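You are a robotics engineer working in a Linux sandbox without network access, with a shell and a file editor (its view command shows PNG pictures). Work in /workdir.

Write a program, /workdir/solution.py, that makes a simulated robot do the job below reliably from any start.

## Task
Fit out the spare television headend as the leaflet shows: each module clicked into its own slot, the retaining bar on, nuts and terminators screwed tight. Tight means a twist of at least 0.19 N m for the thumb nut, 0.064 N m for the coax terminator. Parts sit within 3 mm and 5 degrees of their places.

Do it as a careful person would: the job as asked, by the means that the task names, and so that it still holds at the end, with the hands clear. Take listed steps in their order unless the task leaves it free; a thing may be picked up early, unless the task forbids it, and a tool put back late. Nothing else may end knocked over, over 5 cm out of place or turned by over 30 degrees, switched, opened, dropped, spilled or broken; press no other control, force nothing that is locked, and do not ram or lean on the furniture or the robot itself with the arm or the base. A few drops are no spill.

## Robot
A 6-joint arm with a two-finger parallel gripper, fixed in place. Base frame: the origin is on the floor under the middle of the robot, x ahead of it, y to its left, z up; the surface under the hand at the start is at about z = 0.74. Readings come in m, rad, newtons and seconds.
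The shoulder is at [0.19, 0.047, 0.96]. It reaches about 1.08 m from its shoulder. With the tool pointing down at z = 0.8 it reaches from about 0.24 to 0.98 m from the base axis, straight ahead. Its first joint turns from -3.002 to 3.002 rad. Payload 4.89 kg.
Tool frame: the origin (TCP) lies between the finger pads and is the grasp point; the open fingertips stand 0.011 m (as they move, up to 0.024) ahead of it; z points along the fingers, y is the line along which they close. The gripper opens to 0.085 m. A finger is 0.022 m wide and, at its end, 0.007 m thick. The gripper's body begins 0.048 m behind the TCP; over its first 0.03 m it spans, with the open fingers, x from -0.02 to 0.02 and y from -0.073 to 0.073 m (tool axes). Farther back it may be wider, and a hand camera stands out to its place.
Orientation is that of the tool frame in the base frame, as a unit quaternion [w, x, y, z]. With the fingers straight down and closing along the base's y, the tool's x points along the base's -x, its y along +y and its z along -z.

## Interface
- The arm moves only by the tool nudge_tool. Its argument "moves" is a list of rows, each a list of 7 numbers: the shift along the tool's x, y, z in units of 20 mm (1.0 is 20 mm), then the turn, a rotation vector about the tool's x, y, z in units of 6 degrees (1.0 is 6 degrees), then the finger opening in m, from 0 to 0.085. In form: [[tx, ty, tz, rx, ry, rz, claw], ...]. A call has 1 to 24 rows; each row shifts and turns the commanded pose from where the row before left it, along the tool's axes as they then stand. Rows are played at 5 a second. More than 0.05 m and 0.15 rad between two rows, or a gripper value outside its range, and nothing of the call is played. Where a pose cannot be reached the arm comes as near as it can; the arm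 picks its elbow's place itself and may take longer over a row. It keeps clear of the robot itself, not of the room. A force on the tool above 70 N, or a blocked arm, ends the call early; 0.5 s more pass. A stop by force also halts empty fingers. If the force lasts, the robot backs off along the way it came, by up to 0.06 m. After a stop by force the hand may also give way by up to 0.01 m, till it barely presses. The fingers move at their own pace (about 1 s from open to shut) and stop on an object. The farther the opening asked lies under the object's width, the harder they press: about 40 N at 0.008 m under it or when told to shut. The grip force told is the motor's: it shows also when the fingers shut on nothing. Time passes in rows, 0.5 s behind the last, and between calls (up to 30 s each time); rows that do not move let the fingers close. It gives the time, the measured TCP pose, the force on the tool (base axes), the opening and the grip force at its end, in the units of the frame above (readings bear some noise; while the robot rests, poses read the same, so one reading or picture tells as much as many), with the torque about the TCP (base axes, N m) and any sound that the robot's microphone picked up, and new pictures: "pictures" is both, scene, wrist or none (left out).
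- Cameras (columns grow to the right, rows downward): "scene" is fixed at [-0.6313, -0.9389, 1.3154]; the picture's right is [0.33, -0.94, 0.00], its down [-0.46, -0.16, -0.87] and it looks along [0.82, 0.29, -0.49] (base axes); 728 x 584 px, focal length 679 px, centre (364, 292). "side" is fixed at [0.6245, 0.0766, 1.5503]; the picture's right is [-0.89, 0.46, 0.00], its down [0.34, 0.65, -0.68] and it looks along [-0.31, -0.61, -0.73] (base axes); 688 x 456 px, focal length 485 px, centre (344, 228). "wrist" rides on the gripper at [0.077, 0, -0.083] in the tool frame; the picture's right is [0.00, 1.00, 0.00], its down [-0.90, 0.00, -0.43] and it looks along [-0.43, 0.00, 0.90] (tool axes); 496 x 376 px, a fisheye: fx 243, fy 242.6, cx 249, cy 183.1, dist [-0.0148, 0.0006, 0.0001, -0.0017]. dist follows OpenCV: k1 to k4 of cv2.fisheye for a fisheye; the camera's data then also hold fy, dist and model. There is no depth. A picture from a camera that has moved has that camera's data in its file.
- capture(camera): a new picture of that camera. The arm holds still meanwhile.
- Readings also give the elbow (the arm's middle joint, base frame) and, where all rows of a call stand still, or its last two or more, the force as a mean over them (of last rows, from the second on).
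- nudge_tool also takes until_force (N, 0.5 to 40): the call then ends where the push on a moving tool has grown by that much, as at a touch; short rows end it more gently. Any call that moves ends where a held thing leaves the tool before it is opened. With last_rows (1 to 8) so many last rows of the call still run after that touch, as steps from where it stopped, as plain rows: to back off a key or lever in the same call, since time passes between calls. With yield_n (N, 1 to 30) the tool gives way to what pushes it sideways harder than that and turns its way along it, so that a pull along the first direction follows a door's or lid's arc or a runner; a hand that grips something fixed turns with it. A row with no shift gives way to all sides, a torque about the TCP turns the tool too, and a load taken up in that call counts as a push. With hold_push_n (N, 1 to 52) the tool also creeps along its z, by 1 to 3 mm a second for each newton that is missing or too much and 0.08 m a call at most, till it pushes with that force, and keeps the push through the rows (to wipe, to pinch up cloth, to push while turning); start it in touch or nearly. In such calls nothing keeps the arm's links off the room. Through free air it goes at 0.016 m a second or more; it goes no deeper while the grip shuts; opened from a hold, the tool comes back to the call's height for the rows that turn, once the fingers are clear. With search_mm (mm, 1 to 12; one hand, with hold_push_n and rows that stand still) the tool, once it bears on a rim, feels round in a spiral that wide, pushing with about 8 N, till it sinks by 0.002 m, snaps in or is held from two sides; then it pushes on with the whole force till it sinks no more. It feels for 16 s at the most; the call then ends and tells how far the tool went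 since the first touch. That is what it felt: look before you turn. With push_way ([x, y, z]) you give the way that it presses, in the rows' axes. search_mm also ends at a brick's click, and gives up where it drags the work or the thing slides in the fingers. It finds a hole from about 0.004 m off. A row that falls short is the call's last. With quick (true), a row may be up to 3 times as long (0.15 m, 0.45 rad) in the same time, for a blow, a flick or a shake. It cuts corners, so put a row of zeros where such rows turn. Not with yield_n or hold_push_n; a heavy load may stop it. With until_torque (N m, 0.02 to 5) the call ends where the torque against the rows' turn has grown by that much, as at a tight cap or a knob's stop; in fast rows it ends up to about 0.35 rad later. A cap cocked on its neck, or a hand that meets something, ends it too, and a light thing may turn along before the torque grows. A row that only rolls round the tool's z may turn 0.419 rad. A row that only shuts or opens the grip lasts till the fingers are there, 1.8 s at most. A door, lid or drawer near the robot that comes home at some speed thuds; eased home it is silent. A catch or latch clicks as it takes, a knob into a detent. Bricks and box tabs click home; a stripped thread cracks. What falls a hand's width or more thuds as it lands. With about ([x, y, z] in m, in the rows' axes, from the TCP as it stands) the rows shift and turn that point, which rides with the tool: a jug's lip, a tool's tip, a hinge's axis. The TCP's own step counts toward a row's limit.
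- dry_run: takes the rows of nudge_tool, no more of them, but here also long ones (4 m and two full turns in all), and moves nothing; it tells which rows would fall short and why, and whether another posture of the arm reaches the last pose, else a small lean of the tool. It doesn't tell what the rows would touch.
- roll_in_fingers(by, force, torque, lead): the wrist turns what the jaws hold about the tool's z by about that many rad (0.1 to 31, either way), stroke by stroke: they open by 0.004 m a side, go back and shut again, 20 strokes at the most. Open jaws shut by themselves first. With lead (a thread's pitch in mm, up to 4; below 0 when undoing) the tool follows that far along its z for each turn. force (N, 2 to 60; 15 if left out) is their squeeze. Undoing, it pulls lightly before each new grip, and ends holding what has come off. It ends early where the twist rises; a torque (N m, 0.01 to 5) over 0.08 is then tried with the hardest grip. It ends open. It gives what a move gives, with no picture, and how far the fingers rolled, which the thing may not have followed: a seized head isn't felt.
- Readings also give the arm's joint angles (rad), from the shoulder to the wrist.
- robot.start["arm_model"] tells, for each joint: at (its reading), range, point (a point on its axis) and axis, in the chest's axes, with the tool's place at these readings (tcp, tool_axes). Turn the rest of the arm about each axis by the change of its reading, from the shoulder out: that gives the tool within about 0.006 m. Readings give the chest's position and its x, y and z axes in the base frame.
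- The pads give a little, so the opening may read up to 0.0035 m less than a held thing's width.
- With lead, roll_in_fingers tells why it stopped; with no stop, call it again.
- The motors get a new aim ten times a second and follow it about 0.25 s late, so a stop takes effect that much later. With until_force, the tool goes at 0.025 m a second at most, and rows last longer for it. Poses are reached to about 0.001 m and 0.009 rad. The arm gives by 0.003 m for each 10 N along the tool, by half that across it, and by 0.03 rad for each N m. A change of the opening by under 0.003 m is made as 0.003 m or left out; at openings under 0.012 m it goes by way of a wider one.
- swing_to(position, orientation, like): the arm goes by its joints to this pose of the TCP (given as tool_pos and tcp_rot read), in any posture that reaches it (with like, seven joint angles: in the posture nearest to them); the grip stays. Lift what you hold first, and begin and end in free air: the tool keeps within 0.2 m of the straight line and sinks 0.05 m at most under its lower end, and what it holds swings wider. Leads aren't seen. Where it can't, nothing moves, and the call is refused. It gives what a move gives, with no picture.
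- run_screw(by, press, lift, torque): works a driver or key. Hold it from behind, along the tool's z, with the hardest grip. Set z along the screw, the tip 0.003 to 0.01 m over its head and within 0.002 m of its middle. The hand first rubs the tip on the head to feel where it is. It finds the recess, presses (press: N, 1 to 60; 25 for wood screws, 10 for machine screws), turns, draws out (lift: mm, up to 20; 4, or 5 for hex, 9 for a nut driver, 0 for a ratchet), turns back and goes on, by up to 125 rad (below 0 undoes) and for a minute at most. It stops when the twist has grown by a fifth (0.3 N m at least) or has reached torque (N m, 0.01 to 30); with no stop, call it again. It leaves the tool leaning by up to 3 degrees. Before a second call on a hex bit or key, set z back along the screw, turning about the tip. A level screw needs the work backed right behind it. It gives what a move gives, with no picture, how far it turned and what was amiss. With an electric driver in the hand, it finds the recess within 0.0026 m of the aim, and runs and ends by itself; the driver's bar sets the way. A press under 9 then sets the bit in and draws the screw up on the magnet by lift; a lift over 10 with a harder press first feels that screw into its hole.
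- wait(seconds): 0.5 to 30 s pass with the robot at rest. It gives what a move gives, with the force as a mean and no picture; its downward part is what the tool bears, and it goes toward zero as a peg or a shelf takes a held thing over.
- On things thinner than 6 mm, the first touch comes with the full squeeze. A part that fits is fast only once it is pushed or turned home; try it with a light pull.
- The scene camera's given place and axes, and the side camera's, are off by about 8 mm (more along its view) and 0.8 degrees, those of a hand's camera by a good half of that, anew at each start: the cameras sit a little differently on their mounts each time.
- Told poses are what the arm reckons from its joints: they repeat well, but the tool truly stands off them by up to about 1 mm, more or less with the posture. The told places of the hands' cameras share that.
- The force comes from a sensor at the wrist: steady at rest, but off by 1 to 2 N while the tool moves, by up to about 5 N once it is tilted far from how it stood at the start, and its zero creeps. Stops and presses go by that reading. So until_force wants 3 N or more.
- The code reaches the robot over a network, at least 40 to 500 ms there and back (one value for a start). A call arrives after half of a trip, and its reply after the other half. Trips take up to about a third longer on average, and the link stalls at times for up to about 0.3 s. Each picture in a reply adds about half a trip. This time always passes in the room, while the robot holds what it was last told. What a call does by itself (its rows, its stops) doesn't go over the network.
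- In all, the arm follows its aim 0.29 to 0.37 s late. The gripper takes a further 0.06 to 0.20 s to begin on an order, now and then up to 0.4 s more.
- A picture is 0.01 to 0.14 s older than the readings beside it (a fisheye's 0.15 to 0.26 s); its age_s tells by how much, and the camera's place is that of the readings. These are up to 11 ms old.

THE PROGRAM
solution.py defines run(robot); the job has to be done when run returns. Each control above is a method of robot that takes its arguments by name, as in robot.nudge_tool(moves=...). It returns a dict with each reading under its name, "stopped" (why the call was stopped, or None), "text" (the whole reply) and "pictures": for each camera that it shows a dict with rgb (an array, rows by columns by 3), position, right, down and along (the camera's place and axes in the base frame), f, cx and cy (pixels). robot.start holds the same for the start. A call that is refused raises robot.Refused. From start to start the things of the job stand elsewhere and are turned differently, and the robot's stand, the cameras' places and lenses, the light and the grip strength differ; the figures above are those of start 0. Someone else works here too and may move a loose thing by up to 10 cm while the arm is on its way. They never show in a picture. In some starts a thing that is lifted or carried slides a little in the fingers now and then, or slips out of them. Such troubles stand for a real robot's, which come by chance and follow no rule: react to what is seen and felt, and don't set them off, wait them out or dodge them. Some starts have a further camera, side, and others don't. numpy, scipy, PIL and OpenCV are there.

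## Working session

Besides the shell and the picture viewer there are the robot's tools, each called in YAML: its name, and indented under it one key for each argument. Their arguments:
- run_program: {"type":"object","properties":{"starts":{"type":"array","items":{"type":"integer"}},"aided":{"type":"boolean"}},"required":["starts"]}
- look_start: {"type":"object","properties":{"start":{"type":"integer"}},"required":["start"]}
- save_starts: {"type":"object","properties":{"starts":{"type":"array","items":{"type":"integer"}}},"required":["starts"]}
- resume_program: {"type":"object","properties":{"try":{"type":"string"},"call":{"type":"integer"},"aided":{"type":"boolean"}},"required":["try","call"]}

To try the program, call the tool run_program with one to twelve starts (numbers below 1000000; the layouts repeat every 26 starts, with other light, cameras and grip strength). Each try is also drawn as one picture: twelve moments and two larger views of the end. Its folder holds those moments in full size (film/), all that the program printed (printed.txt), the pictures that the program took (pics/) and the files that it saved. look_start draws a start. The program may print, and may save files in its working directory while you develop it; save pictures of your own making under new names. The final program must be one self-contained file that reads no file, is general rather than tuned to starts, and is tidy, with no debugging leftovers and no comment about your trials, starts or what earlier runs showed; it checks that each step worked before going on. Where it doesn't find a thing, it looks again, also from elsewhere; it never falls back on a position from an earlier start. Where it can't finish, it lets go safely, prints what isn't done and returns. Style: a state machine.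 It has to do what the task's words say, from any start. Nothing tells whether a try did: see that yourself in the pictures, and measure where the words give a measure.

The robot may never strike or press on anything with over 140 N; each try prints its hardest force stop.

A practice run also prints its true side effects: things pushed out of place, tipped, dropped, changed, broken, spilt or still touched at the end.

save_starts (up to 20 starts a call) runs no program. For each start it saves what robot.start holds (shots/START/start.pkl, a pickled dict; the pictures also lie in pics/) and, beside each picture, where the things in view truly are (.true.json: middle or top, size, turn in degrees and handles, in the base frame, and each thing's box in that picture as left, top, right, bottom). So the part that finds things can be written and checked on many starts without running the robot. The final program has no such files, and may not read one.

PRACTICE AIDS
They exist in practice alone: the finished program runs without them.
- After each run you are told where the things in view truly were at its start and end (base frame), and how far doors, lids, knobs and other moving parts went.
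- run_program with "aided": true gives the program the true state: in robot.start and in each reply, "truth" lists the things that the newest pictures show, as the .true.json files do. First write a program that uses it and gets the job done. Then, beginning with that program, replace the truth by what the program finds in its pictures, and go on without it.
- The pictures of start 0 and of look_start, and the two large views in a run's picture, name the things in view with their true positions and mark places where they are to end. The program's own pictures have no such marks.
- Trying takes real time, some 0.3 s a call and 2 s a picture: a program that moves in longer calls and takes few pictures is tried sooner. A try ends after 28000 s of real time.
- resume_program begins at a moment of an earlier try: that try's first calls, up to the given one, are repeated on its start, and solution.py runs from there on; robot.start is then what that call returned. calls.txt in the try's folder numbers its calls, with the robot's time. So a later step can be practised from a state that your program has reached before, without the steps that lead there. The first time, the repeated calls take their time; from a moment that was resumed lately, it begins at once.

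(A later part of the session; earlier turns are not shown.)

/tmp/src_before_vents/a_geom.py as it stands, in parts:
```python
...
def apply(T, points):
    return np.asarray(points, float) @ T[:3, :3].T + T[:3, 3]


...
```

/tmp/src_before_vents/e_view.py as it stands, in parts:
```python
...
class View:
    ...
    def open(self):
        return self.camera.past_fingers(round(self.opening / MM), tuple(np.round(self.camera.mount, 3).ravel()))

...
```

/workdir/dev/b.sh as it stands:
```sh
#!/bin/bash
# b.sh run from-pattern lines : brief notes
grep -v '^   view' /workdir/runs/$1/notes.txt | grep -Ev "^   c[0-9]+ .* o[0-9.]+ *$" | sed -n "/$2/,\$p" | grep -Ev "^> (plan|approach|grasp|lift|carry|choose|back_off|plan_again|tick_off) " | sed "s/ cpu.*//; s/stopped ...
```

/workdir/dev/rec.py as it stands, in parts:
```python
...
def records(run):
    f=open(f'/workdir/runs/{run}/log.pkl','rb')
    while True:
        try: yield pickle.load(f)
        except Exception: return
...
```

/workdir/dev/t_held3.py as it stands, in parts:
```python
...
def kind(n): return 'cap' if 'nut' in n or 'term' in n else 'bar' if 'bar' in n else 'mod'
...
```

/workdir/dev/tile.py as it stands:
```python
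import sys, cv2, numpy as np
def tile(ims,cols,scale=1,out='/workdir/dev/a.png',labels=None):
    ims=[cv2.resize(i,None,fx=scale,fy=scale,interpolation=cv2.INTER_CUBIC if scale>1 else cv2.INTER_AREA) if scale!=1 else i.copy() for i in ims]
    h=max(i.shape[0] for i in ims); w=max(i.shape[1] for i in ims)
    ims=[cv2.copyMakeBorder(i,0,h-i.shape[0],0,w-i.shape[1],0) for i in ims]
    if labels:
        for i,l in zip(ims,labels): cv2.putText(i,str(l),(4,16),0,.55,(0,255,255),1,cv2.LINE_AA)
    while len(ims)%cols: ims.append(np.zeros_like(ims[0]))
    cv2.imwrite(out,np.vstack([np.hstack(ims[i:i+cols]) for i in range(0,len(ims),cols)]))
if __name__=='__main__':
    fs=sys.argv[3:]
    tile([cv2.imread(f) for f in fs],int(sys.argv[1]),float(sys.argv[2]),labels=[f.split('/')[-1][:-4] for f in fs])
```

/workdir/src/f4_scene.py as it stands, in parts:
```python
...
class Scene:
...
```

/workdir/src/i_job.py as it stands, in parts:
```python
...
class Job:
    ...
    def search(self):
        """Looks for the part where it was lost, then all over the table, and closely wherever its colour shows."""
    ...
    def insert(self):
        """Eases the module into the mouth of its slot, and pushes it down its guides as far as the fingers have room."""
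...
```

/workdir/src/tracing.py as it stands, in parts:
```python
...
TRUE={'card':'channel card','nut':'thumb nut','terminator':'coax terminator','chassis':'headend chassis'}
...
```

run_program:
  starts: [89,90,91,92,93,94,95,96,97,98,99,101]
  aided: true

```text
start 89: the program ran to its end; ended at 1921 s after 499 calls; force stops 0; side effects: none; picture: runs/021_start89/film.png
truly, at the start (base frame, m): retaining bar middle [0.61, 0.409, 0.747], turned -43.0 degrees; power module middle [0.984, 0.133, 0.763], turned -84.0 degrees; fan module middle [0.773, 0.181, 0.758], turned -74.0 degrees; channel card middle [0.464, 0.654, 0.799], turned -43.0 degrees; channel card middle [0.423, 0.542, 0.799], turned -43.0 degrees; channel card middle [0.431, 0.685, 0.799], turned -43.0 degrees; channel card middle [0.322, 0.636, 0.799], turned -43.0 degrees; channel card middle [0.498, 0.622, 0.799], turned -43.0 degrees; channel card middle [0.356, 0.604, 0.799], turned -43.0 degrees; blank filler middle [0.274, 0.711, 0.752], turned 105.0 degrees; thumb nut middle [0.63, 0.246, 0.748], turned 85.0 degrees; thumb nut middle [0.681, 0.272, 0.748], turned 157.0 degrees; coax terminator middle [1.076, 0.209, 0.747], turned 32.0 degrees; coax terminator middle [0.726, 0.064, 0.747], turned -113.0 degrees
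truly, at the end (base frame, m): retaining bar middle [0.637, 0.46, 0.843], turned -45.0 degrees; power module middle [0.588, 0.569, 0.806], turned -45.0 degrees; fan module middle [0.747, 0.409, 0.806], turned -45.0 degrees; channel card middle [0.615, 0.543, 0.805], turned -45.0 degrees; channel card middle [0.633, 0.524, 0.805], turned -45.0 degrees; channel card middle [0.651, 0.506, 0.805], turned -45.0 degrees; channel card middle [0.67, 0.488, 0.805], turned -45.0 degrees; channel card middle [0.688, 0.469, 0.805], turned -45.0 degrees; channel card middle [0.707, 0.451, 0.805], turned -45.0 degrees; blank filler middle [0.725, 0.432, 0.809], turned -45.0 degrees; thumb nut middle [0.742, 0.355, 0.858], turned 76.0 degrees; thumb nut middle [0.531, 0.566, 0.858], turned 53.0 degrees; coax terminator middle [0.822, 0.375, 0.845], turned -173.0 degrees; coax terminator middle [0.792, 0.345, 0.845], turned -3.0 degrees; headend chassis middle [0.686, 0.474, 0.799], turned -45.0 degrees; module stand middle [0.946, 0.313, 0.758], turned -45.0 degrees
power module: it has swung in the fingers
blank filler: it is not where it was
blank filler: it is not where it was
The headend is fitted out.

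start 90: the program ran to its end; ended at 1937 s after 524 calls; force stops 0; side effects: none; picture: runs/021_start90/film.png
truly, at the start (base frame, m): retaining bar middle [0.512, -0.361, 0.747], turned 90.0 degrees; power module middle [0.821, -0.607, 0.763], turned 167.0 degrees; fan module middle [0.827, -0.375, 0.758], turned 35.0 degrees; channel card middle [0.732, 0.005, 0.799], turned -90.0 degrees; channel card middle [0.622, -0.041, 0.799], turned -90.0 degrees; channel card middle [0.731, 0.051, 0.799], turned -90.0 degrees; channel card middle [0.621, 0.097, 0.799], turned -90.0 degrees; channel card middle [0.732, -0.041, 0.799], turned -90.0 degrees; channel card middle [0.621, 0.051, 0.799], turned -90.0 degrees; blank filler middle [0.763, -0.115, 0.752], turned -19.0 degrees; thumb nut middle [0.552, -0.589, 0.748], turned 117.0 degrees; thumb nut middle [0.483, -0.596, 0.748], turned 101.0 degrees; coax terminator middle [0.423, -0.717, 0.747], turned -94.0 degrees; card stand middle [0.678, 0.028, 0.758], turned -90.0 degrees
truly, at the end (base frame, m): retaining bar middle [0.577, -0.274, 0.843], turned -90.0 degrees; power module middle [0.618, -0.164, 0.806], turned -90.0 degrees; fan module middle [0.618, -0.389, 0.806], turned -90.0 degrees; channel card middle [0.618, -0.201, 0.805], turned -90.0 degrees; channel card middle [0.618, -0.227, 0.805], turned -90.0 degrees; channel card middle [0.618, -0.253, 0.805], turned -90.0 degrees; channel card middle [0.618, -0.279, 0.805], turned -90.0 degrees; channel card middle [0.618, -0.305, 0.805], turned -90.0 degrees; channel card middle [0.618, -0.331, 0.805], turned -90.0 degrees; blank filler middle [0.618, -0.357, 0.809], turned -90.0 degrees; thumb nut middle [0.576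, -0.424, 0.858], turned 60.0 degrees; thumb nut middle [0.576, -0.125, 0.858], turned 57.0 degrees; coax terminator middle [0.646, -0.466, 0.845], turned -26.0 degrees; coax terminator middle [0.604, -0.466, 0.845], turned -168.0 degrees; headend chassis middle [0.62, -0.3, 0.799], turned -90.0 degrees; module stand middle [0.69, -0.598, 0.758], turned -90.0 degrees
purple card: it slipped out of the fingers
blank filler: it slipped out of the fingers
front terminator: it slipped out of the fingers
The headend is fitted out.

start 91: the program ran to its end; ended at 2321 s after 607 calls; force stops 0; side effects: none; picture: runs/021_start91/film.png
truly, at the start (base frame, m): retaining bar middle [0.224, -0.51, 0.747], turned 55.0 degrees; power module middle [0.061, -0.979, 0.763], turned -7.0 degrees; fan module middle [-0.009, -0.811, 0.758], turned -114.0 degrees; channel card middle [0.595, -0.371, 0.799], turned -123.0 degrees; channel card middle [0.478, -0.35, 0.799], turned -123.0 degrees; channel card middle [0.62, -0.332, 0.799], turned -123.0 degrees; channel card middle [0.552, -0.234, 0.799], turned -123.0 degrees; channel card middle [0.571, -0.41, 0.799], turned -123.0 degrees; channel card middle [0.528, -0.273, 0.799], turned -123.0 degrees; blank filler middle [0.52, -0.638, 0.752], turned 138.0 degrees; thumb nut middle [0.117, -0.755, 0.748], turned -100.0 degrees; thumb nut middle [0.395, -0.69, 0.748], turned 135.0 degrees; coax terminator middle [0.24, -0.962, 0.747], turned -54.0 degrees; coax terminator middle [0.384, -0.85, 0.747], turned 34.0 degrees; headend chassis middle [0.332, -0.615, 0.799], turned -135.0 degrees; card stand middle [0.563, -0.323, 0.758], turned -123.0 degrees
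truly, at the end (base frame, m): retaining bar middle [0.32, -0.566, 0.843], turned 45.0 degrees; power module middle [0.427, -0.518, 0.806], turned -135.0 degrees; fan module middle [0.268, -0.677, 0.806], turned -135.0 degrees; channel card middle [0.401, -0.544, 0.805], turned -135.0 degrees; channel card middle [0.383, -0.562, 0.805], turned -135.0 degrees; channel card middle [0.365, -0.581, 0.805], turned -135.0 degrees; channel card middle [0.346, -0.599, 0.805], turned -135.0 degrees; channel card middle [0.328, -0.618, 0.805], turned -135.0 degrees; channel card middle [0.31, -0.636, 0.805], turned -135.0 degrees; blank filler middle [0.291, -0.654, 0.809], turned -135.0 degrees; thumb nut middle [0.214, -0.672, 0.858], turned -94.0 degrees; thumb nut middle [0.425, -0.46, 0.858], turned -143.0 degrees; coax terminator middle [0.234, -0.751, 0.845], turned 99.0 degrees; coax terminator middle [0.204, -0.721, 0.845], turned -108.0 degrees; headend chassis middle [0.333, -0.615, 0.799], turned -135.0 degrees; module stand middle [0.204, -0.845, 0.758], turned -126.0 degrees
power module: it slipped out of the fingers
power module: it is not in sight
blank filler: it did not go into its slot
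blank filler: it did not go into its slot
blank filler: it did not go into its slot
blank filler: it did not go into its slot
The headend is fitted out.

start 92: the program ran to its end; ended at 1877 s after 458 calls; force stops 0; side effects: none; picture: runs/021_start92/film.png
truly, at the start (base frame, m): retaining bar middle [0.595, -0.057, 0.747], turned -97.0 degrees; power module middle [0.866, -0.563, 0.763], turned 121.0 degrees; fan module middle [0.722, -0.481, 0.758], turned -129.0 degrees; channel card middle [0.885, 0.213, 0.799], turned -86.0 degrees; channel card middle [0.778, 0.16, 0.799], turned -86.0 degrees; channel card middle [0.882, 0.259, 0.799], turned -86.0 degrees; channel card middle [0.769, 0.297, 0.799], turned -86.0 degrees; channel card middle [0.888, 0.167, 0.799], turned -86.0 degrees; channel card middle [0.772, 0.251, 0.799], turned -86.0 degrees; blank filler middle [0.628, 0.213, 0.752], turned -107.0 degrees; thumb nut middle [0.547, -0.385, 0.748], turned -84.0 degrees; thumb nut middle [0.624, -0.295, 0.748], turned -142.0 degrees; coax terminator middle [0.9, -0.252, 0.747], turned -125.0 degrees; coax terminator middle [0.544, -0.537, 0.747], turned -14.0 degrees; headend chassis middle [0.77, -0.1, 0.799], turned -90.0 degrees
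truly, at the end (base frame, m): retaining bar middle [0.726, -0.075, 0.843], turned -90.0 degrees; power module middle [0.768, 0.036, 0.806], turned -90.0 degrees; fan module middle [0.768, -0.189, 0.806], turned -90.0 degrees; channel card middle [0.768, -0.001, 0.805], turned -90.0 degrees; channel card middle [0.768, -0.027, 0.805], turned -90.0 degrees; channel card middle [0.768, -0.053, 0.805], turned -90.0 degrees; channel card middle [0.768, -0.079, 0.805], turned -90.0 degrees; channel card middle [0.768, -0.105, 0.805], turned -90.0 degrees; channel card middle [0.768, -0.131, 0.805], turned -90.0 degrees; blank filler middle [0.768, -0.157, 0.809], turned -90.0 degrees; thumb nut middle [0.726, -0.224, 0.858], turned -146.0 degrees; thumb nut middle [0.726, 0.075, 0.858], turned 163.0 degrees; coax terminator middle [0.754, -0.266, 0.845], turned 148.0 degrees; coax terminator middle [0.796, -0.266, 0.845], turned -50.0 degrees; headend chassis middle [0.77, -0.1, 0.799], turned -90.0 degrees; module stand middle [0.84, -0.398, 0.758], turned -90.0 degrees
blank filler: it is not where it was
The headend is fitted out.

start 93: the program ran to its end; ended at 2129 s after 509 calls; force stops 0; side effects: none; picture: runs/021_start93/film.png
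truly, at the start (base frame, m): retaining bar middle [0.373, 0.306, 0.747], turned 121.0 degrees; power module middle [0.606, 0.058, 0.763], turned -7.0 degrees; fan module middle [0.892, 0.316, 0.758], turned 116.0 degrees; channel card middle [0.398, 0.695, 0.799], turned -29.0 degrees; channel card middle [0.384, 0.576, 0.799], turned -29.0 degrees; channel card middle [0.358, 0.717, 0.799], turned -29.0 degrees; channel card middle [0.264, 0.644, 0.799], turned -29.0 degrees; channel card middle [0.438, 0.672, 0.799], turned -29.0 degrees; channel card middle [0.304, 0.621, 0.799], turned -29.0 degrees; blank filler middle [0.374, 0.364, 0.76], turned 31.0 degrees; thumb nut middle [0.951, -0.028, 0.748], turned -125.0 degrees; thumb nut middle [0.83, 0.073, 0.748], turned 96.0 degrees; coax terminator middle [0.726, 0.192, 0.747], turned 143.0 degrees; coax terminator middle [0.756, 0.059, 0.747], turned 99.0 degrees; headend chassis middle [0.58, 0.368, 0.799], turned -45.0 degrees
truly, at the end (base frame, m): retaining bar middle [0.53, 0.355, 0.843], turned 135.0 degrees; power module middle [0.482, 0.462, 0.806], turned -45.0 degrees; fan module middle [0.641, 0.303, 0.806], turned -45.0 degrees; channel card middle [0.508, 0.437, 0.805], turned -45.0 degrees; channel card middle [0.527, 0.418, 0.805], turned -45.0 degrees; channel card middle [0.545, 0.4, 0.805], turned -45.0 degrees; channel card middle [0.564, 0.381, 0.805], turned -45.0 degrees; channel card middle [0.582, 0.363, 0.805], turned -45.0 degrees; channel card middle [0.6, 0.345, 0.805], turned -45.0 degrees; blank filler middle [0.619, 0.326, 0.809], turned -45.0 degrees; thumb nut middle [0.636, 0.249, 0.858], turned 164.0 degrees; thumb nut middle [0.425, 0.46, 0.858], turned 31.0 degrees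; coax terminator middle [0.686, 0.239, 0.845], turned 178.0 degrees; coax terminator middle [0.716, 0.269, 0.845], turned 160.0 degrees; headend chassis middle [0.58, 0.368, 0.799], turned -45.0 degrees; module stand middle [0.84, 0.207, 0.758], turned -45.0 degrees
retaining bar: it did not go over the studs
retaining bar: it did not go over the studs
retaining bar: it did not go over the studs
retaining bar: it has swung in the fingers
The headend is fitted out.

start 94: the program ran to its end; ended at 2118 s after 570 calls; force stops 0; side effects: none; picture: runs/021_start94/film.png
truly, at the start (base frame, m): retaining bar middle [0.535, -0.61, 0.747], turned -132.0 degrees; power module middle [0.016, -0.665, 0.763], turned 94.0 degrees; fan module middle [-0.043, -0.926, 0.758], turned 11.0 degrees; channel card middle [0.625, -0.315, 0.799], turned -112.0 degrees; channel card middle [0.506, -0.316, 0.799], turned -112.0 degrees; channel card middle [0.642, -0.272, 0.799], turned -112.0 degrees; channel card middle [0.558, -0.188, 0.799], turned -112.0 degrees; channel card middle [0.607, -0.358, 0.799], turned -112.0 degrees; channel card middle [0.541, -0.231, 0.799], turned -112.0 degrees; blank filler middle [0.279, -0.411, 0.752], turned 145.0 degrees; thumb nut middle [0.124, -0.531, 0.748], turned 90.0 degrees; thumb nut middle [0.256, -0.979, 0.748], turned -70.0 degrees; coax terminator middle [0.194, -0.629, 0.747], turned 81.0 degrees; coax terminator middle [0.312, -0.956, 0.747], turned -127.0 degrees; headend chassis middle [0.368, -0.58, 0.799], turned -135.0 degrees; module stand middle [0.207, -0.84, 0.758], turned -135.0 degrees
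truly, at the end (base frame, m): retaining bar middle [0.355, -0.53, 0.843], turned -135.0 degrees; power module middle [0.462, -0.482, 0.806], turned -135.0 degrees; fan module middle [0.303, -0.641, 0.806], turned -135.0 degrees; channel card middle [0.437, -0.509, 0.805], turned -135.0 degrees; channel card middle [0.418, -0.527, 0.805], turned -135.0 degrees; channel card middle [0.4, -0.545, 0.805], turned -135.0 degrees; channel card middle [0.381, -0.564, 0.805], turned -135.0 degrees; channel card middle [0.363, -0.582, 0.805], turned -135.0 degrees; channel card middle [0.344, -0.6, 0.805], turned -135.0 degrees; blank filler middle [0.326, -0.619, 0.809], turned -135.0 degrees; thumb nut middle [0.46, -0.425, 0.858], turned 40.0 degrees; thumb nut middle [0.249, -0.636, 0.858], turned 153.0 degrees; coax terminator middle [0.269, -0.715, 0.845], turned -32.0 degrees; coax terminator middle [0.239, -0.686, 0.845], turned 75.0 degrees; headend chassis middle [0.368, -0.58, 0.799], turned -135.0 degrees; module stand middle [0.207, -0.84, 0.758], turned -135.0 degrees
blank filler: it did not go into its slot
right thumb nut: it is not where it was
front terminator: its thread did not catch
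rear terminator: there is no clear way
rear terminator: there is no clear way
rear terminator: it slipped out of the fingers
The headend is fitted out.

start 95: the program ran to its end; ended at 1978 s after 523 calls; force stops 0; side effects: none; picture: runs/021_start95/film.png
truly, at the start (base frame, m): retaining bar middle [0.424, -0.45, 0.747], turned 39.0 degrees; power module middle [0.208, -0.624, 0.763], turned -107.0 degrees; fan module middle [0.063, -0.808, 0.758], turned 152.0 degrees; channel card middle [0.75, -0.458, 0.799], turned -135.0 degrees; channel card middle [0.639, -0.413, 0.799], turned -135.0 degrees; channel card middle [0.782, -0.425, 0.799], turned -135.0 degrees; channel card middle [0.737, -0.315, 0.799], turned -135.0 degrees; channel card middle [0.717, -0.491, 0.799], turned -135.0 degrees; channel card middle [0.704, -0.348, 0.799], turned -135.0 degrees; blank filler middle [0.627, -0.615, 0.752], turned -156.0 degrees; thumb nut middle [0.202, -0.919, 0.748], turned 74.0 degrees; thumb nut middle [0.13, -0.739, 0.748], turned 43.0 degrees; coax terminator middle [0.34, -0.961, 0.747], turned 26.0 degrees; coax terminator middle [0.454, -0.928, 0.747], turned 173.0 degrees; headend chassis middle [0.439, -0.58, 0.799], turned -135.0 degrees
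truly, at the end (base frame, m): retaining bar middle [0.426, -0.531, 0.843], turned 45.0 degrees; power module middle [0.533, -0.482, 0.806], turned -135.0 degrees; fan module middle [0.374, -0.641, 0.806], turned -135.0 degrees; channel card middle [0.507, -0.509, 0.805], turned -135.0 degrees; channel card middle [0.489, -0.527, 0.805], turned -135.0 degrees; channel card middle [0.471, -0.545, 0.805], turned -135.0 degrees; channel card middle [0.452, -0.564, 0.805], turned -135.0 degrees; channel card middle [0.434, -0.582, 0.805], turned -135.0 degrees; channel card middle [0.415, -0.6, 0.805], turned -135.0 degrees; blank filler middle [0.397, -0.619, 0.809], turned -135.0 degrees; thumb nut middle [0.32, -0.636, 0.858], turned -30.0 degrees; thumb nut middle [0.531, -0.425, 0.858], turned 5.0 degrees; coax terminator middle [0.34, -0.716, 0.845], turned 106.0 degrees; coax terminator middle [0.31, -0.686, 0.845], turned 34.0 degrees; headend chassis middle [0.439, -0.58, 0.799], turned -135.0 degrees; module stand middle [0.278, -0.84, 0.758], turned -135.0 degrees
front terminator: its ends are not in sight
front terminator: its ends are not in sight
rear terminator: there is no clear way
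The headend is fitted out.

start 96: the program ran to its end; ended at 2424 s after 605 calls; force stops 0; side effects: none; picture: runs/021_start96/film.png
truly, at the start (base frame, m): retaining bar middle [0.351, -0.51, 0.747], turned 59.0 degrees; power module middle [0.486, -0.828, 0.763], turned 155.0 degrees; fan module middle [0.172, -1.02, 0.758], turned 100.0 degrees; channel card middle [0.741, -0.449, 0.799], turned -125.0 degrees; channel card middle [0.624, -0.424, 0.799], turned -125.0 degrees; channel card middle [0.767, -0.411, 0.799], turned -125.0 degrees; channel card middle [0.703, -0.31, 0.799], turned -125.0 degrees; channel card middle [0.715, -0.486, 0.799], turned -125.0 degrees; channel card middle [0.677, -0.348, 0.799], turned -125.0 degrees; blank filler middle [0.407, -0.461, 0.763], turned -26.0 degrees; thumb nut middle [0.149, -0.864, 0.748], turned 1.0 degrees; thumb nut middle [0.203, -0.54, 0.748], turned -23.0 degrees; coax terminator middle [-0.012, -0.882, 0.747], turned -12.0 degrees; coax terminator middle [0.162, -0.803, 0.747], turned 121.0 degrees; headend chassis middle [0.439, -0.65, 0.799], turned -135.0 degrees; card stand middle [0.71, -0.4, 0.758], turned -125.0 degrees
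truly, at the end (base frame, m): retaining bar middle [0.426, -0.601, 0.843], turned 45.0 degrees; power module middle [0.533, -0.553, 0.806], turned -135.0 degrees; fan module middle [0.374, -0.712, 0.806], turned -135.0 degrees; channel card middle [0.507, -0.579, 0.805], turned -135.0 degrees; channel card middle [0.489, -0.597, 0.805], turned -135.0 degrees; channel card middle [0.471, -0.616, 0.805], turned -135.0 degrees; channel card middle [0.452, -0.634, 0.805], turned -135.0 degrees; channel card middle [0.434, -0.653, 0.805], turned -135.0 degrees; channel card middle [0.415, -0.671, 0.805], turned -135.0 degrees; blank filler middle [0.397, -0.69, 0.809], turned -135.0 degrees; thumb nut middle [0.531, -0.496, 0.858], turned -68.0 degrees; thumb nut middle [0.32, -0.707, 0.858], turned -72.0 degrees; coax terminator middle [0.31, -0.756, 0.845], turned 87.0 degrees; coax terminator middle [0.339, -0.786, 0.845], turned -98.0 degrees; headend chassis middle [0.438, -0.65, 0.799], turned -135.0 degrees; module stand middle [0.278, -0.91, 0.758], turned -135.0 degrees
blank filler: it slipped out of the fingers
blank filler: it did not go into its slot
blank filler: it did not go into its slot
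blank filler: it did not go into its slot
retaining bar: it slipped out of the fingers
retaining bar: there is no clear way
retaining bar: there is no clear way
retaining bar: there is no clear way
front terminator: there is no clear way
The headend is fitted out.

start 97: the program ran to its end; ended at 1757 s after 434 calls; force stops 0; side effects: none; picture: runs/021_start97/film.png
truly, at the start (base frame, m): retaining bar middle [0.36, -0.533, 0.747], turned -135.0 degrees; power module middle [0.214, -0.966, 0.763], turned -54.0 degrees; fan module middle [0.15, -0.581, 0.758], turned -132.0 degrees; channel card middle [0.681, -0.372, 0.799], turned -125.0 degrees; channel card middle [0.565, -0.345, 0.799], turned -125.0 degrees; channel card middle [0.708, -0.334, 0.799], turned -125.0 degrees; channel card middle [0.645, -0.233, 0.799], turned -125.0 degrees; channel card middle [0.654, -0.409, 0.799], turned -125.0 degrees; channel card middle [0.618, -0.27, 0.799], turned -125.0 degrees; blank filler middle [0.761, -0.441, 0.752], turned -127.0 degrees; thumb nut middle [0.419, -0.822, 0.748], turned -102.0 degrees; thumb nut middle [0.304, -0.512, 0.748], turned -113.0 degrees; coax terminator middle [0.124, -0.706, 0.747], turned 93.0 degrees; coax terminator middle [0.043, -0.926, 0.747], turned 51.0 degrees; card stand middle [0.651, -0.322, 0.758], turned -125.0 degrees
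truly, at the end (base frame, m): retaining bar middle [0.425, -0.531, 0.843], turned 45.0 degrees; power module middle [0.533, -0.482, 0.806], turned -135.0 degrees; fan module middle [0.374, -0.641, 0.806], turned -135.0 degrees; channel card middle [0.507, -0.508, 0.805], turned -135.0 degrees; channel card middle [0.489, -0.527, 0.805], turned -135.0 degrees; channel card middle [0.47, -0.545, 0.805], turned -135.0 degrees; channel card middle [0.452, -0.564, 0.805], turned -135.0 degrees; channel card middle [0.434, -0.582, 0.805], turned -135.0 degrees; channel card middle [0.416, -0.601, 0.805], turned -135.0 degrees; blank filler middle [0.397, -0.619, 0.809], turned -135.0 degrees; thumb nut middle [0.531, -0.425, 0.858], turned 160.0 degrees; thumb nut middle [0.32, -0.636, 0.858], turned 176.0 degrees; coax terminator middle [0.34, -0.716, 0.845], turned -98.0 degrees; coax terminator middle [0.31, -0.686, 0.845], turned -67.0 degrees; headend chassis middle [0.439, -0.58, 0.799], turned -135.0 degrees; module stand middle [0.278, -0.84, 0.758], turned -135.0 degrees
retaining bar: the hand could not get at it
The headend is fitted out.

start 98: the program ran to its end; ended at 1916 s after 496 calls; force stops 0; side effects: none; picture: runs/021_start98/film.png
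truly, at the start (base frame, m): retaining bar middle [0.584, -0.217, 0.747], turned -91.0 degrees; power module middle [0.809, -0.182, 0.763], turned 152.0 degrees; fan module middle [0.854, -0.329, 0.758], turned -109.0 degrees; channel card middle [0.804, 0.195, 0.799], turned -65.0 degrees; channel card middle [0.724, 0.107, 0.799], turned -65.0 degrees; channel card middle [0.784, 0.237, 0.799], turned -65.0 degrees; channel card middle [0.665, 0.231, 0.799], turned -65.0 degrees; channel card middle [0.823, 0.154, 0.799], turned -65.0 degrees; channel card middle [0.685, 0.19, 0.799], turned -65.0 degrees; blank filler middle [0.593, 0.292, 0.752], turned -15.0 degrees; thumb nut middle [0.914, -0.425, 0.748], turned 168.0 degrees; thumb nut middle [0.497, -0.262, 0.748], turned -108.0 degrees; coax terminator middle [0.468, -0.523, 0.747], turned 96.0 degrees; coax terminator middle [0.441, -0.144, 0.747], turned -170.0 degrees
truly, at the end (base frame, m): retaining bar middle [0.626, -0.125, 0.843], turned 90.0 degrees; power module middle [0.668, -0.014, 0.806], turned -90.0 degrees; fan module middle [0.668, -0.239, 0.806], turned -90.0 degrees; channel card middle [0.668, -0.051, 0.805], turned -90.0 degrees; channel card middle [0.668, -0.077, 0.805], turned -90.0 degrees; channel card middle [0.668, -0.103, 0.805], turned -90.0 degrees; channel card middle [0.668, -0.129, 0.805], turned -90.0 degrees; channel card middle [0.668, -0.155, 0.805], turned -90.0 degrees; channel card middle [0.668, -0.181, 0.805], turned -90.0 degrees; blank filler middle [0.668, -0.207, 0.809], turned -90.0 degrees; thumb nut middle [0.626, 0.025, 0.858], turned 75.0 degrees; thumb nut middle [0.626, -0.274, 0.858], turned -156.0 degrees; coax terminator middle [0.696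, -0.316, 0.845], turned -49.0 degrees; coax terminator middle [0.654, -0.316, 0.845], turned 148.0 degrees; headend chassis middle [0.67, -0.15, 0.799], turned -90.0 degrees; module stand middle [0.74, -0.448, 0.758], turned -90.0 degrees
The headend is fitted out.

start 99: the program ran to its end; ended at 1717 s after 430 calls; force stops 0; side effects: none; picture: runs/021_start99/film.png
truly, at the start (base frame, m): retaining bar middle [0.435, -0.374, 0.747], turned 51.0 degrees; power module middle [0.11, -0.647, 0.763], turned 139.0 degrees; fan module middle [0.198, -0.484, 0.758], turned -146.0 degrees; channel card middle [0.731, -0.436, 0.799], turned -134.0 degrees; channel card middle [0.62, -0.393, 0.799], turned -134.0 degrees; channel card middle [0.763, -0.402, 0.799], turned -134.0 degrees; channel card middle [0.715, -0.293, 0.799], turned -134.0 degrees; channel card middle [0.699, -0.469, 0.799], turned -134.0 degrees; channel card middle [0.683, -0.326, 0.799], turned -134.0 degrees; blank filler middle [0.744, -0.202, 0.752], turned -110.0 degrees; thumb nut middle [0.131, -0.791, 0.748], turned 115.0 degrees; thumb nut middle [0.435, -0.912, 0.748], turned 53.0 degrees; coax terminator middle [0.154, -0.74, 0.747], turned -30.0 degrees; coax terminator middle [0.018, -0.777, 0.747], turned 172.0 degrees
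truly, at the end (base frame, m): retaining bar middle [0.426, -0.531, 0.843], turned 45.0 degrees; power module middle [0.533, -0.482, 0.806], turned -135.0 degrees; fan module middle [0.374, -0.641, 0.806], turned -135.0 degrees; channel card middle [0.507, -0.509, 0.805], turned -135.0 degrees; channel card middle [0.489, -0.527, 0.805], turned -135.0 degrees; channel card middle [0.471, -0.545, 0.805], turned -135.0 degrees; channel card middle [0.452, -0.564, 0.805], turned -135.0 degrees; channel card middle [0.434, -0.582, 0.805], turned -135.0 degrees; channel card middle [0.415, -0.601, 0.805], turned -135.0 degrees; blank filler middle [0.397, -0.619, 0.809], turned -135.0 degrees; thumb nut middle [0.32, -0.636, 0.858], turned 35.0 degrees; thumb nut middle [0.531, -0.425, 0.858], turned 3.0 degrees; coax terminator middle [0.31, -0.686, 0.845], turned -127.0 degrees; coax terminator middle [0.34, -0.716, 0.845], turned 111.0 degrees; headend chassis middle [0.438, -0.58, 0.799], turned -135.0 degrees; module stand middle [0.278, -0.84, 0.758], turned -135.0 degrees
The headend is fitted out.

start 101: the program ran to its end; ended at 1975 s after 494 calls; force stops 0; side effects: none; picture: runs/021_start101/film.png
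truly, at the start (base frame, m): retaining bar middle [0.305, -0.628, 0.747], turned -136.0 degrees; power module middle [0.122, -0.803, 0.763], turned -153.0 degrees; fan module middle [0.154, -1.012, 0.758], turned -78.0 degrees; channel card middle [0.744, -0.456, 0.799], turned -120.0 degrees; channel card middle [0.626, -0.441, 0.799], turned -120.0 degrees; channel card middle [0.767, -0.416, 0.799], turned -120.0 degrees; channel card middle [0.694, -0.321, 0.799], turned -120.0 degrees; channel card middle [0.722, -0.496, 0.799], turned -120.0 degrees; channel card middle [0.671, -0.361, 0.799], turned -120.0 degrees; blank filler middle [0.318, -0.536, 0.759], turned 146.0 degrees; thumb nut middle [0.494, -0.862, 0.748], turned 5.0 degrees; thumb nut middle [0.525, -0.726, 0.748], turned 108.0 degrees; coax terminator middle [0.224, -0.633, 0.747], turned 155.0 degrees; coax terminator middle [0.037, -0.86, 0.747], turned -138.0 degrees; card stand middle [0.71, -0.409, 0.758], turned -120.0 degrees
truly, at the end (base frame, m): retaining bar middle [0.426, -0.601, 0.843], turned 45.0 degrees; power module middle [0.533, -0.553, 0.806], turned -135.0 degrees; fan module middle [0.374, -0.712, 0.806], turned -135.0 degrees; channel card middle [0.507, -0.579, 0.805], turned -135.0 degrees; channel card middle [0.489, -0.597, 0.805], turned -135.0 degrees; channel card middle [0.47, -0.616, 0.805], turned -135.0 degrees; channel card middle [0.452, -0.634, 0.805], turned -135.0 degrees; channel card middle [0.434, -0.653, 0.805], turned -135.0 degrees; channel card middle [0.416, -0.671, 0.805], turned -135.0 degrees; blank filler middle [0.397, -0.69, 0.809], turned -135.0 degrees; thumb nut middle [0.531, -0.495, 0.858], turned -73.0 degrees; thumb nut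 middle [0.32, -0.707, 0.858], turned 157.0 degrees; coax terminator middle [0.31, -0.757, 0.845], turned -102.0 degrees; coax terminator middle [0.34, -0.786, 0.845], turned 85.0 degrees; headend chassis middle [0.438, -0.65, 0.799], turned -135.0 degrees; module stand middle [0.278, -0.91, 0.758], turned -135.0 degrees
The headend is fitted out.
```

```bash
cd /workdir/dev; grep -h "guides at" ../runs/021_*/notes.txt | sort | uniq -c; W=140 ./b.sh 021_start91 '> inspect blank' 400 | sed '/> inspect fan/,$d' | grep -E "held|sight|!!|guides|plan cost|from hand|STOP|> insert" | head -70
```

```text
      2   guides at -4
    106   guides at 0
      1   guides at 2
  plan cost 1.34 stops 1 grasp 57 w72 lift 0.025
  held blank filler 0.62 at[173,-258,31] tilt89 slid[-3.0,0.6,7.5][-0.1,-0.0,-0.2] TRUE[-0.2,0.9,2.6]
   c256 p[27.2,-561.1,767.6] d[0.6,-0.3,9.3] F[-0.1,-0.9,0.4] o0.0719 {uf3} STOP 
  plan cost 0.73 stops 0 grasp 51 w36 lift 0.025
  held blank filler 0.79 at[58,-1,186] tilt0 slid[0.0,-0.4,-0.8][-0.0,0.2,0.1] TRUE[1.6,0.2,-0.2]
  sight chassis 0.96 at[1,0,59] tilt0 moved 1.3 TRUE[0.5,2.2,-0.7]
> insert blank filler t966
   c271 p[290.7,-676.3,928.7] d[-0.3,0.7,6.4] F[3.4,-1.5,-2.8] o0.036 {uf7} STOP 
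   c273 p[289.7,-678.4,931.2] d[0.1,0.0,8.9] F[3.5,-2.3,-3.2] o0.036 {uf7} STOP 
   c275 p[292.4,-675.6,929.7] d[-0.0,0.0,7.4] F[3.2,-1.9,-3.5] o0.036 {uf7} STOP 
   c277 p[288.2,-680.7,932.9] d[0.0,-0.8,10.6] F[4.3,-1.7,-1.5] o0.036 {uf7} STOP 
   c279 p[293.5,-674.1,931.0] d[-0.3,0.1,8.7] F[2.4,-2.2,-3.3] o0.036 {uf7} STOP 
!! blank filler: it did not go into its slot
  from hand cost 0.12 stops 0 swing 0
  held blank filler 0.77 at[55,-2,186] tilt1 slid[0.1,-0.2,-0.0][-0.0,-0.0,0.1] TRUE[1.0,-0.2,-0.6]
  sight chassis 0.95 at[1,0,59] tilt0 moved 0.9 TRUE[0.2,1.9,-0.7]
> insert blank filler t999
   c285 p[291.7,-676.3,929.5] d[0.3,0.6,7.2] F[2.1,-1.1,-2.1] o0.036 {uf7} STOP 
   c287 p[290.2,-678.4,931.5] d[0.2,-0.1,9.2] F[3.3,0.0,-1.2] o0.036 {uf7} STOP 
   c289 p[293.0,-675.4,931.7] d[0.2,0.1,9.4] F[2.1,-1.8,-2.1] o0.036 {uf7} STOP 
   c291 p[289.4,-680.4,932.7] d[0.8,-0.6,10.4] F[3.8,-2.7,-2.4] o0.036 {uf7} STOP 
   c293 p[293.5,-674.7,930.7] d[-0.7,-0.6,8.4] F[2.9,-3.2,-1.7] o0.036 {uf7} STOP 
!! blank filler: it did not go into its slot
  from hand cost 1.14 stops 1 swing 0
  held blank filler 0.88 at[172,-257,36] tilt91 slid[-1.2,0.9,4.3][-0.1,-1.5,-0.1] TRUE[2.1,2.4,0.0]
   c299 p[70.1,-512.5,769.8] d[0.8,0.0,11.4] F[-3.2,0.5,3.7] o0.036 {uf3} STOP 
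  plan cost 0.73 stops 0 grasp 51 w36 lift 0.025
  held blank filler 0.81 at[57,-2,186] tilt0 slid[-0.4,-0.2,-0.8][0.0,0.5,0.0] TRUE[1.1,0.9,0.1]
  sight chassis 0.96 at[1,0,59] tilt0 moved 1.2 TRUE[0.5,2.1,-0.7]
> insert blank filler t1092
   c317 p[292.8,-676.9,930.0] d[-0.1,0.7,7.0] F[3.3,-2.1,-2.6] o0.036 {uf7} STOP 
   c319 p[291.2,-678.4,932.4] d[-0.3,0.7,9.4] F[3.0,-2.4,-2.3] o0.036 {uf7} STOP 
   c321 p[295.0,-676.9,933.7] d[0.7,-0.7,10.7] F[4.6,-3.0,-2.2] o0.036 {uf7} STOP 
   c323 p[290.1,-681.2,933.2] d[0.0,-0.7,10.2] F[4.2,-2.8,-2.2] o0.036 {uf7} STOP 
   c325 p[294.1,-674.5,930.1] d[-1.6,0.3,7.1] F[1.3,-2.8,-2.5] o0.036 {uf7} STOP 
!! blank filler: it did not go into its slot
  from hand cost 0.12 stops 0 swing 0
  held blank filler 0.80 at[55,0,188] tilt0 slid[0.7,-0.5,-0.9][0.1,-0.3,0.0] TRUE[1.9,-0.2,-1.1]
  sight chassis 0.94 at[1,0,59] tilt0 moved 1.0 TRUE[0.4,2.0,-0.7]
> insert blank filler t1124
   c331 p[292.7,-675.3,929.2] d[0.7,1.1,7.3] F[1.5,-0.1,-1.7] o0.036 {uf7} STOP 
   c333 p[291.5,-678.2,932.3] d[0.9,-0.4,10.4] F[1.9,-1.2,-1.3] o0.036 {uf7} STOP 
   c335 p[292.8,-674.8,929.8] d[-0.6,0.2,7.9] F[2.4,-2.1,-3.0] o0.036 {uf7} STOP 
   c337 p[290.4,-678.9,932.1] d[1.2,0.3,10.2] F[3.9,-2.7,-1.7] o0.036 {uf7} STOP 
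   c339 p[294.6,-674.5,931.0] d[-0.3,-0.9,9.1] F[3.2,-2.9,-3.5] o0.036 {uf7} STOP 
!! blank filler: it did not go into its slot
  from hand cost 1.22 stops 1 swing 0
  held blank filler 0.88 at[176,-255,34] tilt90 slid[-2.5,0.5,6.0][-0.0,-0.9,-0.0] TRUE[2.8,3.7,1.0]
   c345 p[71.2,-511.7,768.1] d[0.6,-0.5,10.5] F[-2.9,1.1,4.8] o0.036 {uf3} STOP 
  plan cost 0.73 stops 0 grasp 51 w36 lift 0.025
  held blank filler 0.85 at[57,-2,186] tilt0 slid[-0.3,-0.4,-0.4][-0.0,0.3,0.1] TRUE[1.5,-0.0,-0.3]
  sight chassis 0.94 at[1,0,59] tilt0 moved 1.1 TRUE[0.6,2.0,-0.7]
> insert blank filler t1218
  guides at 0
   c369 p[301.8,-665.0,882.9] d[0.3,0.4,22.3] F[-0.4,-1.3,3.0] o0.0 {uf25} STOP {'heard': 'snap'}
```

```bash
cd /workdir/dev; for s in 94 96; do W=140 ./b.sh 021_start$s '> inspect blank' 400 | sed '/> inspect fan/,$d' | grep -E "held|sight|!!|guides|plan cost|uf7|> insert" | sed 's/ o0.*//' | head -44; echo; done
```

```text
  plan cost 1.32 stops 1 grasp 57 w72 lift 0.025
  held blank filler 0.62 at[312,-216,34] tilt88 slid[-2.5,1.1,3.6][0.0,0.9,-0.3] TRUE[-0.6,1.1,2.4]
  plan cost 0.73 stops 0 grasp 51 w36 lift 0.025
  sight chassis 0.90 at[0,0,59] tilt0 moved 0.4 TRUE[-0.9,0.1,-0.9]
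  held blank filler 0.89 at[54,-1,184] tilt6 slid[-3.5,1.0,0.9][-0.1,5.5,-0.0] TRUE[-1.7,-0.8,1.1]
  sight chassis 0.93 at[0,0,59] tilt0 moved 0.4 TRUE[-0.9,0.1,-0.8]
> insert blank filler t647
   c202 p[328.0,-636.9,934.4] d[-0.1,0.4,8.1] F[2.4,-0.7,0.5]
   c204 p[326.6,-638.7,934.7] d[-0.1,-0.0,8.4] F[2.6,-1.1,0.7]
   c206 p[329.9,-636.1,934.3] d[0.3,-0.2,8.0] F[2.3,-1.1,0.4]
   c208 p[325.2,-640.4,934.5] d[-0.1,-0.3,8.2] F[2.4,-0.6,0.8]
   c210 p[331.5,-633.7,926.1] d[0.5,0.7,-0.2] F[2.8,-0.2,-0.6]
  guides at -4
!! blank filler: it did not go into its slot
  plan cost 0.06 stops 0 grasp 34 w36 lift 0.050
  held blank filler 0.59 at[58,-2,185] tilt0 slid[-0.7,0.7,-0.5][0.2,0.0,-0.0] TRUE[-0.7,1.4,0.5]
  sight chassis 0.99 at[0,0,59] tilt0 moved 0.3 TRUE[-0.7,0.0,-0.8]
> insert blank filler t711
   c227 p[337.4,-628.3,922.9] d[0.2,-0.1,-0.0] F[0.6,-0.6,0.6]
  guides at 0

  plan cost 1.35 stops 1 grasp 57 w72 lift 0.025
  held blank filler 0.69 at[253,-239,35] tilt89 slid[-2.9,0.5,1.4][-0.0,0.5,-0.2] TRUE[-0.1,1.3,1.5]
  plan cost 0.74 stops 0 grasp 51 w36 lift 0.025
   c211 p[130.6,-623.1,923.0] d[-141.1,131.1,-12.6] F[0.3,1.1,1.0]
!! blank filler: it slipped out of the fingers
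  plan cost 0.74 stops 0 grasp 51 w36 lift 0.025
  held blank filler 0.79 at[58,-3,186] tilt0 slid[-0.5,-0.6,-1.0][0.0,0.3,0.0] TRUE[2.4,-0.1,-0.6]
  sight chassis 0.95 at[1,0,59] tilt0 moved 0.8 TRUE[1.3,1.5,-1.2]
> insert blank filler t810
   c230 p[396.3,-709.8,928.8] d[-0.7,0.9,5.4] F[-2.6,0.6,0.3]
   c232 p[396.0,-713.0,931.9] d[0.4,-0.9,8.5] F[-2.6,0.5,-1.6]
   c234 p[397.9,-709.7,929.3] d[-0.5,-0.4,5.9] F[-4.0,0.3,-0.5]
   c236 p[394.4,-712.3,929.5] d[0.2,1.2,6.1] F[-1.9,2.0,0.3]
   c238 p[399.7,-709.1,932.5] d[-0.1,-1.2,9.1] F[-1.9,-0.1,-0.9]
!! blank filler: it did not go into its slot
  held blank filler 0.85 at[54,0,188] tilt0 slid[1.2,-0.4,-1.5][-0.0,0.3,0.1] TRUE[2.4,0.3,-2.5]
  sight chassis 0.94 at[0,0,59] tilt0 moved 0.5 TRUE[1.1,1.2,-1.2]
> insert blank filler t849
   c244 p[398.5,-709.7,930.4] d[0.9,1.0,8.9] F[-2.4,-0.6,-0.4]
   c246 p[396.2,-711.9,929.6] d[0.0,0.2,8.1] F[-1.2,0.9,-2.2]
   c248 p[399.0,-709.4,931.1] d[-0.0,-0.1,9.6] F[-3.3,0.1,-0.4]
   c250 p[395.3,-712.9,931.7] d[0.5,0.6,10.2] F[-0.5,1.6,-0.6]
   c252 p[399.3,-709.0,930.6] d[-1.1,-1.2,9.1] F[-4.0,0.4,-0.7]
!! blank filler: it did not go into its slot
  held blank filler 0.77 at[250,-235,35] tilt90 slid[-1.3,1.4,4.1][-0.1,-1.0,-0.1] TRUE[-0.4,1.8,-0.2]
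  plan cost 0.74 stops 0 grasp 51 w36 lift 0.025
  held blank filler 0.78 at[58,-2,186] tilt1 slid[-0.8,-0.4,-0.8][0.1,1.5,-0.1] TRUE[1.9,-0.4,-1.0]
  sight chassis 0.94 at[1,0,59] tilt0 moved 0.8 TRUE[1.2,1.5,-1.2]
> insert blank filler t952
   c275 p[396.8,-712.7,932.9] d[-1.3,-0.3,9.2] F[-1.6,-0.1,-1.2]
   c277 p[396.8,-714.5,934.4] d[0.2,-0.7,10.7] F[-1.8,0.1,0.7]
   c279 p[399.4,-710.5,933.0] d[-0.1,0.5,9.3] F[-2.7,0.8,-0.8]
   c281 p[396.1,-715.0,934.1] d[0.9,0.3,10.4] F[-2.6,-0.4,0.6]
   c283 p[399.3,-708.9,930.9] d[-1.6,0.7,7.2] F[-4.5,0.0,0.1]
!! blank filler: it did not go into its slot
  held blank filler 0.69 at[250,-234,34] tilt90 slid[-0.5,1.3,1.9][-0.1,-0.5,-0.0] TRUE[0.1,0.6,-0.0]
  plan cost 0.74 stops 0 grasp 51 w36 lift 0.025
  held blank filler 0.73 at[57,-3,185] tilt1 slid[-1.0,-0.5,-0.5][0.0,0.9,0.0] TRUE[1.6,0.5,-1.4]
  sight chassis 0.95 at[0,0,59] tilt0 moved 0.6 TRUE[1.0,1.3,-1.2]
> insert blank filler t1055
   c306 p[397.1,-709.7,924.8] d[-0.1,0.8,0.6] F[-2.2,-0.2,-0.4]
  guides at 0
```

```bash
cd /workdir/dev; cat > t_ins.py <<'EOF'
import sys,glob,re,collections
sys.path.insert(0,'/workdir/src')
from i_job import *
sc=Scene(); P={p.name:p for p in sc.parts}
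C=collections.defaultdict(lambda:[0,0,set()])
for f in sorted(sum((glob.glob(f'/workdir/runs/{r}_*/notes.txt') for r in sys.argv[1:]),[])):
    g=None
    for l in open(f):
        m=re.search(r'plan cost .* grasp (\d+)',l)
        if m: g=int(m[1])
        m=re.match(r'> insert (.*) t\d',l)
        if m:
            G=P[m[1]].kind.grasps[g].tool; cam=apply(G,(0.077,0,-0.083))
            key=(m[1].split()[-1] if 'card' in m[1] else m[1],round(np.degrees(np.arccos(-G[2,2]))),round(P[m[1]].kind.grasps[g].width*1e3),'end' if np.hypot(cam[0],cam[1]-.0125)<.05 else 'side'); C[key][0]+=1
        if 'did not go into' in l: C[key][1]+=1; C[key][2].add(f.split('start')[1].split('/')[0])
for k in sorted(C): print(k,C[k])
EOF
python t_ins.py 020 021
```

```text
('blank filler', 0, 36, 'side') [1, 0, set()]
('blank filler', 45, 36, 'end') [26, 14, {'96', '62', '91', '94'}]
('blank filler', 45, 36, 'side') [11, 1, {'52'}]
('blank filler', 55, 36, 'end') [1, 0, set()]
('blank filler', 55, 36, 'side') [3, 3, {'61'}]
('card', 0, 36, 'side') [145, 3, {'60', '53'}]
('card', 45, 36, 'side') [3, 1, {'61'}]
('fan module', 35, 36, 'side') [4, 0, set()]
('fan module', 45, 36, 'end') [16, 0, set()]
('fan module', 45, 36, 'side') [3, 0, set()]
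('fan module', 55, 36, 'end') [1, 0, set()]
('power module', 0, 36, 'side') [1, 0, set()]
('power module', 45, 36, 'end') [9, 0, set()]
('power module', 45, 36, 'side') [8, 0, set()]
('power module', 55, 36, 'end') [5, 0, set()]
('power module', 55, 36, 'side') [1, 0, set()]
```

```bash
cd /workdir/dev; cat > t_ins2.py <<'EOF'
import sys,glob,re,collections
sys.path.insert(0,'/workdir/src')
from rec import *
P={p.name:p for p in Scene().parts}
C=collections.defaultdict(list)
for f in sorted(sum((glob.glob(f'/workdir/runs/{r}_*/notes.txt') for r in sys.argv[1:]),[])):
    ch=next(r for r in records(f.split('/')[-2]) if r['kind']=='fit' and r['how']=='calibrate')['pose']
    L=open(f).read().split('\n'); g=None; tries=collections.Counter()
    for i,l in enumerate(L):
        m=re.search(r'plan cost .* grasp (\d+)',l)
        if m: g=int(m[1])
        m=re.match(r'  (held|sight|calibrate) .*TRUE(\[.*?\])',l)
        if m:
            e=np.array(eval(m[2]))@ch[:3,:3]
            if m[1]=='held': h=e; s=cal
            elif m[1]=='sight': s=e
            else: cal=e
        m=re.match(r'> insert (.*) t\d',l)
        if m:
            tries[m[1]]+=1
            if tries[m[1]]>1: continue
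            G=P[m[1]].kind.grasps[g].tool; cam=apply(G,(0.077,0,-0.083))
            key=(m[1].split()[-1] if 'card' in m[1] else m[1],'lean' if G[2,2]>-.99 else 'up','end' if np.hypot(cam[0],cam[1]-.0125)<.05 else 'side')
            t=next((x for x in L[i:i+6] if "'until_force': 7" in x),'stopped')
            C[key].append((*(h-s)[:2],'stopped' in t,*s[:2],*h[:2]))
for k in sorted(C):
    a=np.array(C[k],float); print(k,len(a),'rel',a[:,:2].mean(0).round(1),a[:,:2].std(0).round(1),'sight',a[:,3:5].mean(0).round(1),'held',a[:,5:].mean(0).round(1),'miss',a[a[:,2]>0,:2].round(1).tolist(),'max ok across',np.sort(a[a[:,2]==0,1])[[0,-1]].round(1) if (a[:,2]==0).any() else '')
EOF
python t_ins2.py 020 021
```

```text
('blank filler', 'lean', 'end') 14 rel [0.7 0.2] [1.  0.9] sight [-0.9  0.2] held [-0.2  0.4] miss [[3.2, 0.5], [2.3, 0.4], [0.6, 2.2], [1.2, 0.1], [0.4, 1.9]] max ok across [-1.1  0.8]
('blank filler', 'lean', 'side') 10 rel [0.1 0. ] [0.6 0.3] sight [0.6 0.4] held [0.6 0.4] miss [[0.9, -0.2]] max ok across [-0.4  0.6]
('card', 'lean', 'side') 2 rel [-0.5  0.1] [0.4 0.5] sight [-0.9  0.7] held [-1.4  0.8] miss [[-0.2, 0.6]] max ok across [-0.3 -0.3]
('card', 'up', 'side') 142 rel [-0.1 -0.2] [0.6 0.5] sight [-0.2  0.1] held [-0.3 -0.1] miss [[-0.0, -0.4], [0.1, -0.2]] max ok across [-1.3  1.2]
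('fan module', 'lean', 'end') 17 rel [-0.1 -0.3] [0.6 0.6] sight [-0.5  0.3] held [-0.7  0. ] miss [] max ok across [-1.3  1.1]
('fan module', 'lean', 'side') 7 rel [0.2 0.1] [0.8 0.3] sight [-0.  0.] held [0.1 0.1] miss [] max ok across [-0.6  0.5]
('power module', 'lean', 'end') 14 rel [-0.6 -0.4] [0.5 0.9] sight [0.2 0.3] held [-0.5 -0.1] miss [[-1.4, -1.0]] max ok across [-1.7  1.7]
('power module', 'lean', 'side') 9 rel [-0.3 -0.2] [0.6 0.3] sight [-0.1  0.3] held [-0.4  0.1] miss [] max ok across [-0.6  0.3]
('power module', 'up', 'side') 1 rel [-0.6  0.5] [0. 0.] sight [-0.8 -1.8] held [-1.5 -1.3] miss [] max ok across [0.5 0.5]
```

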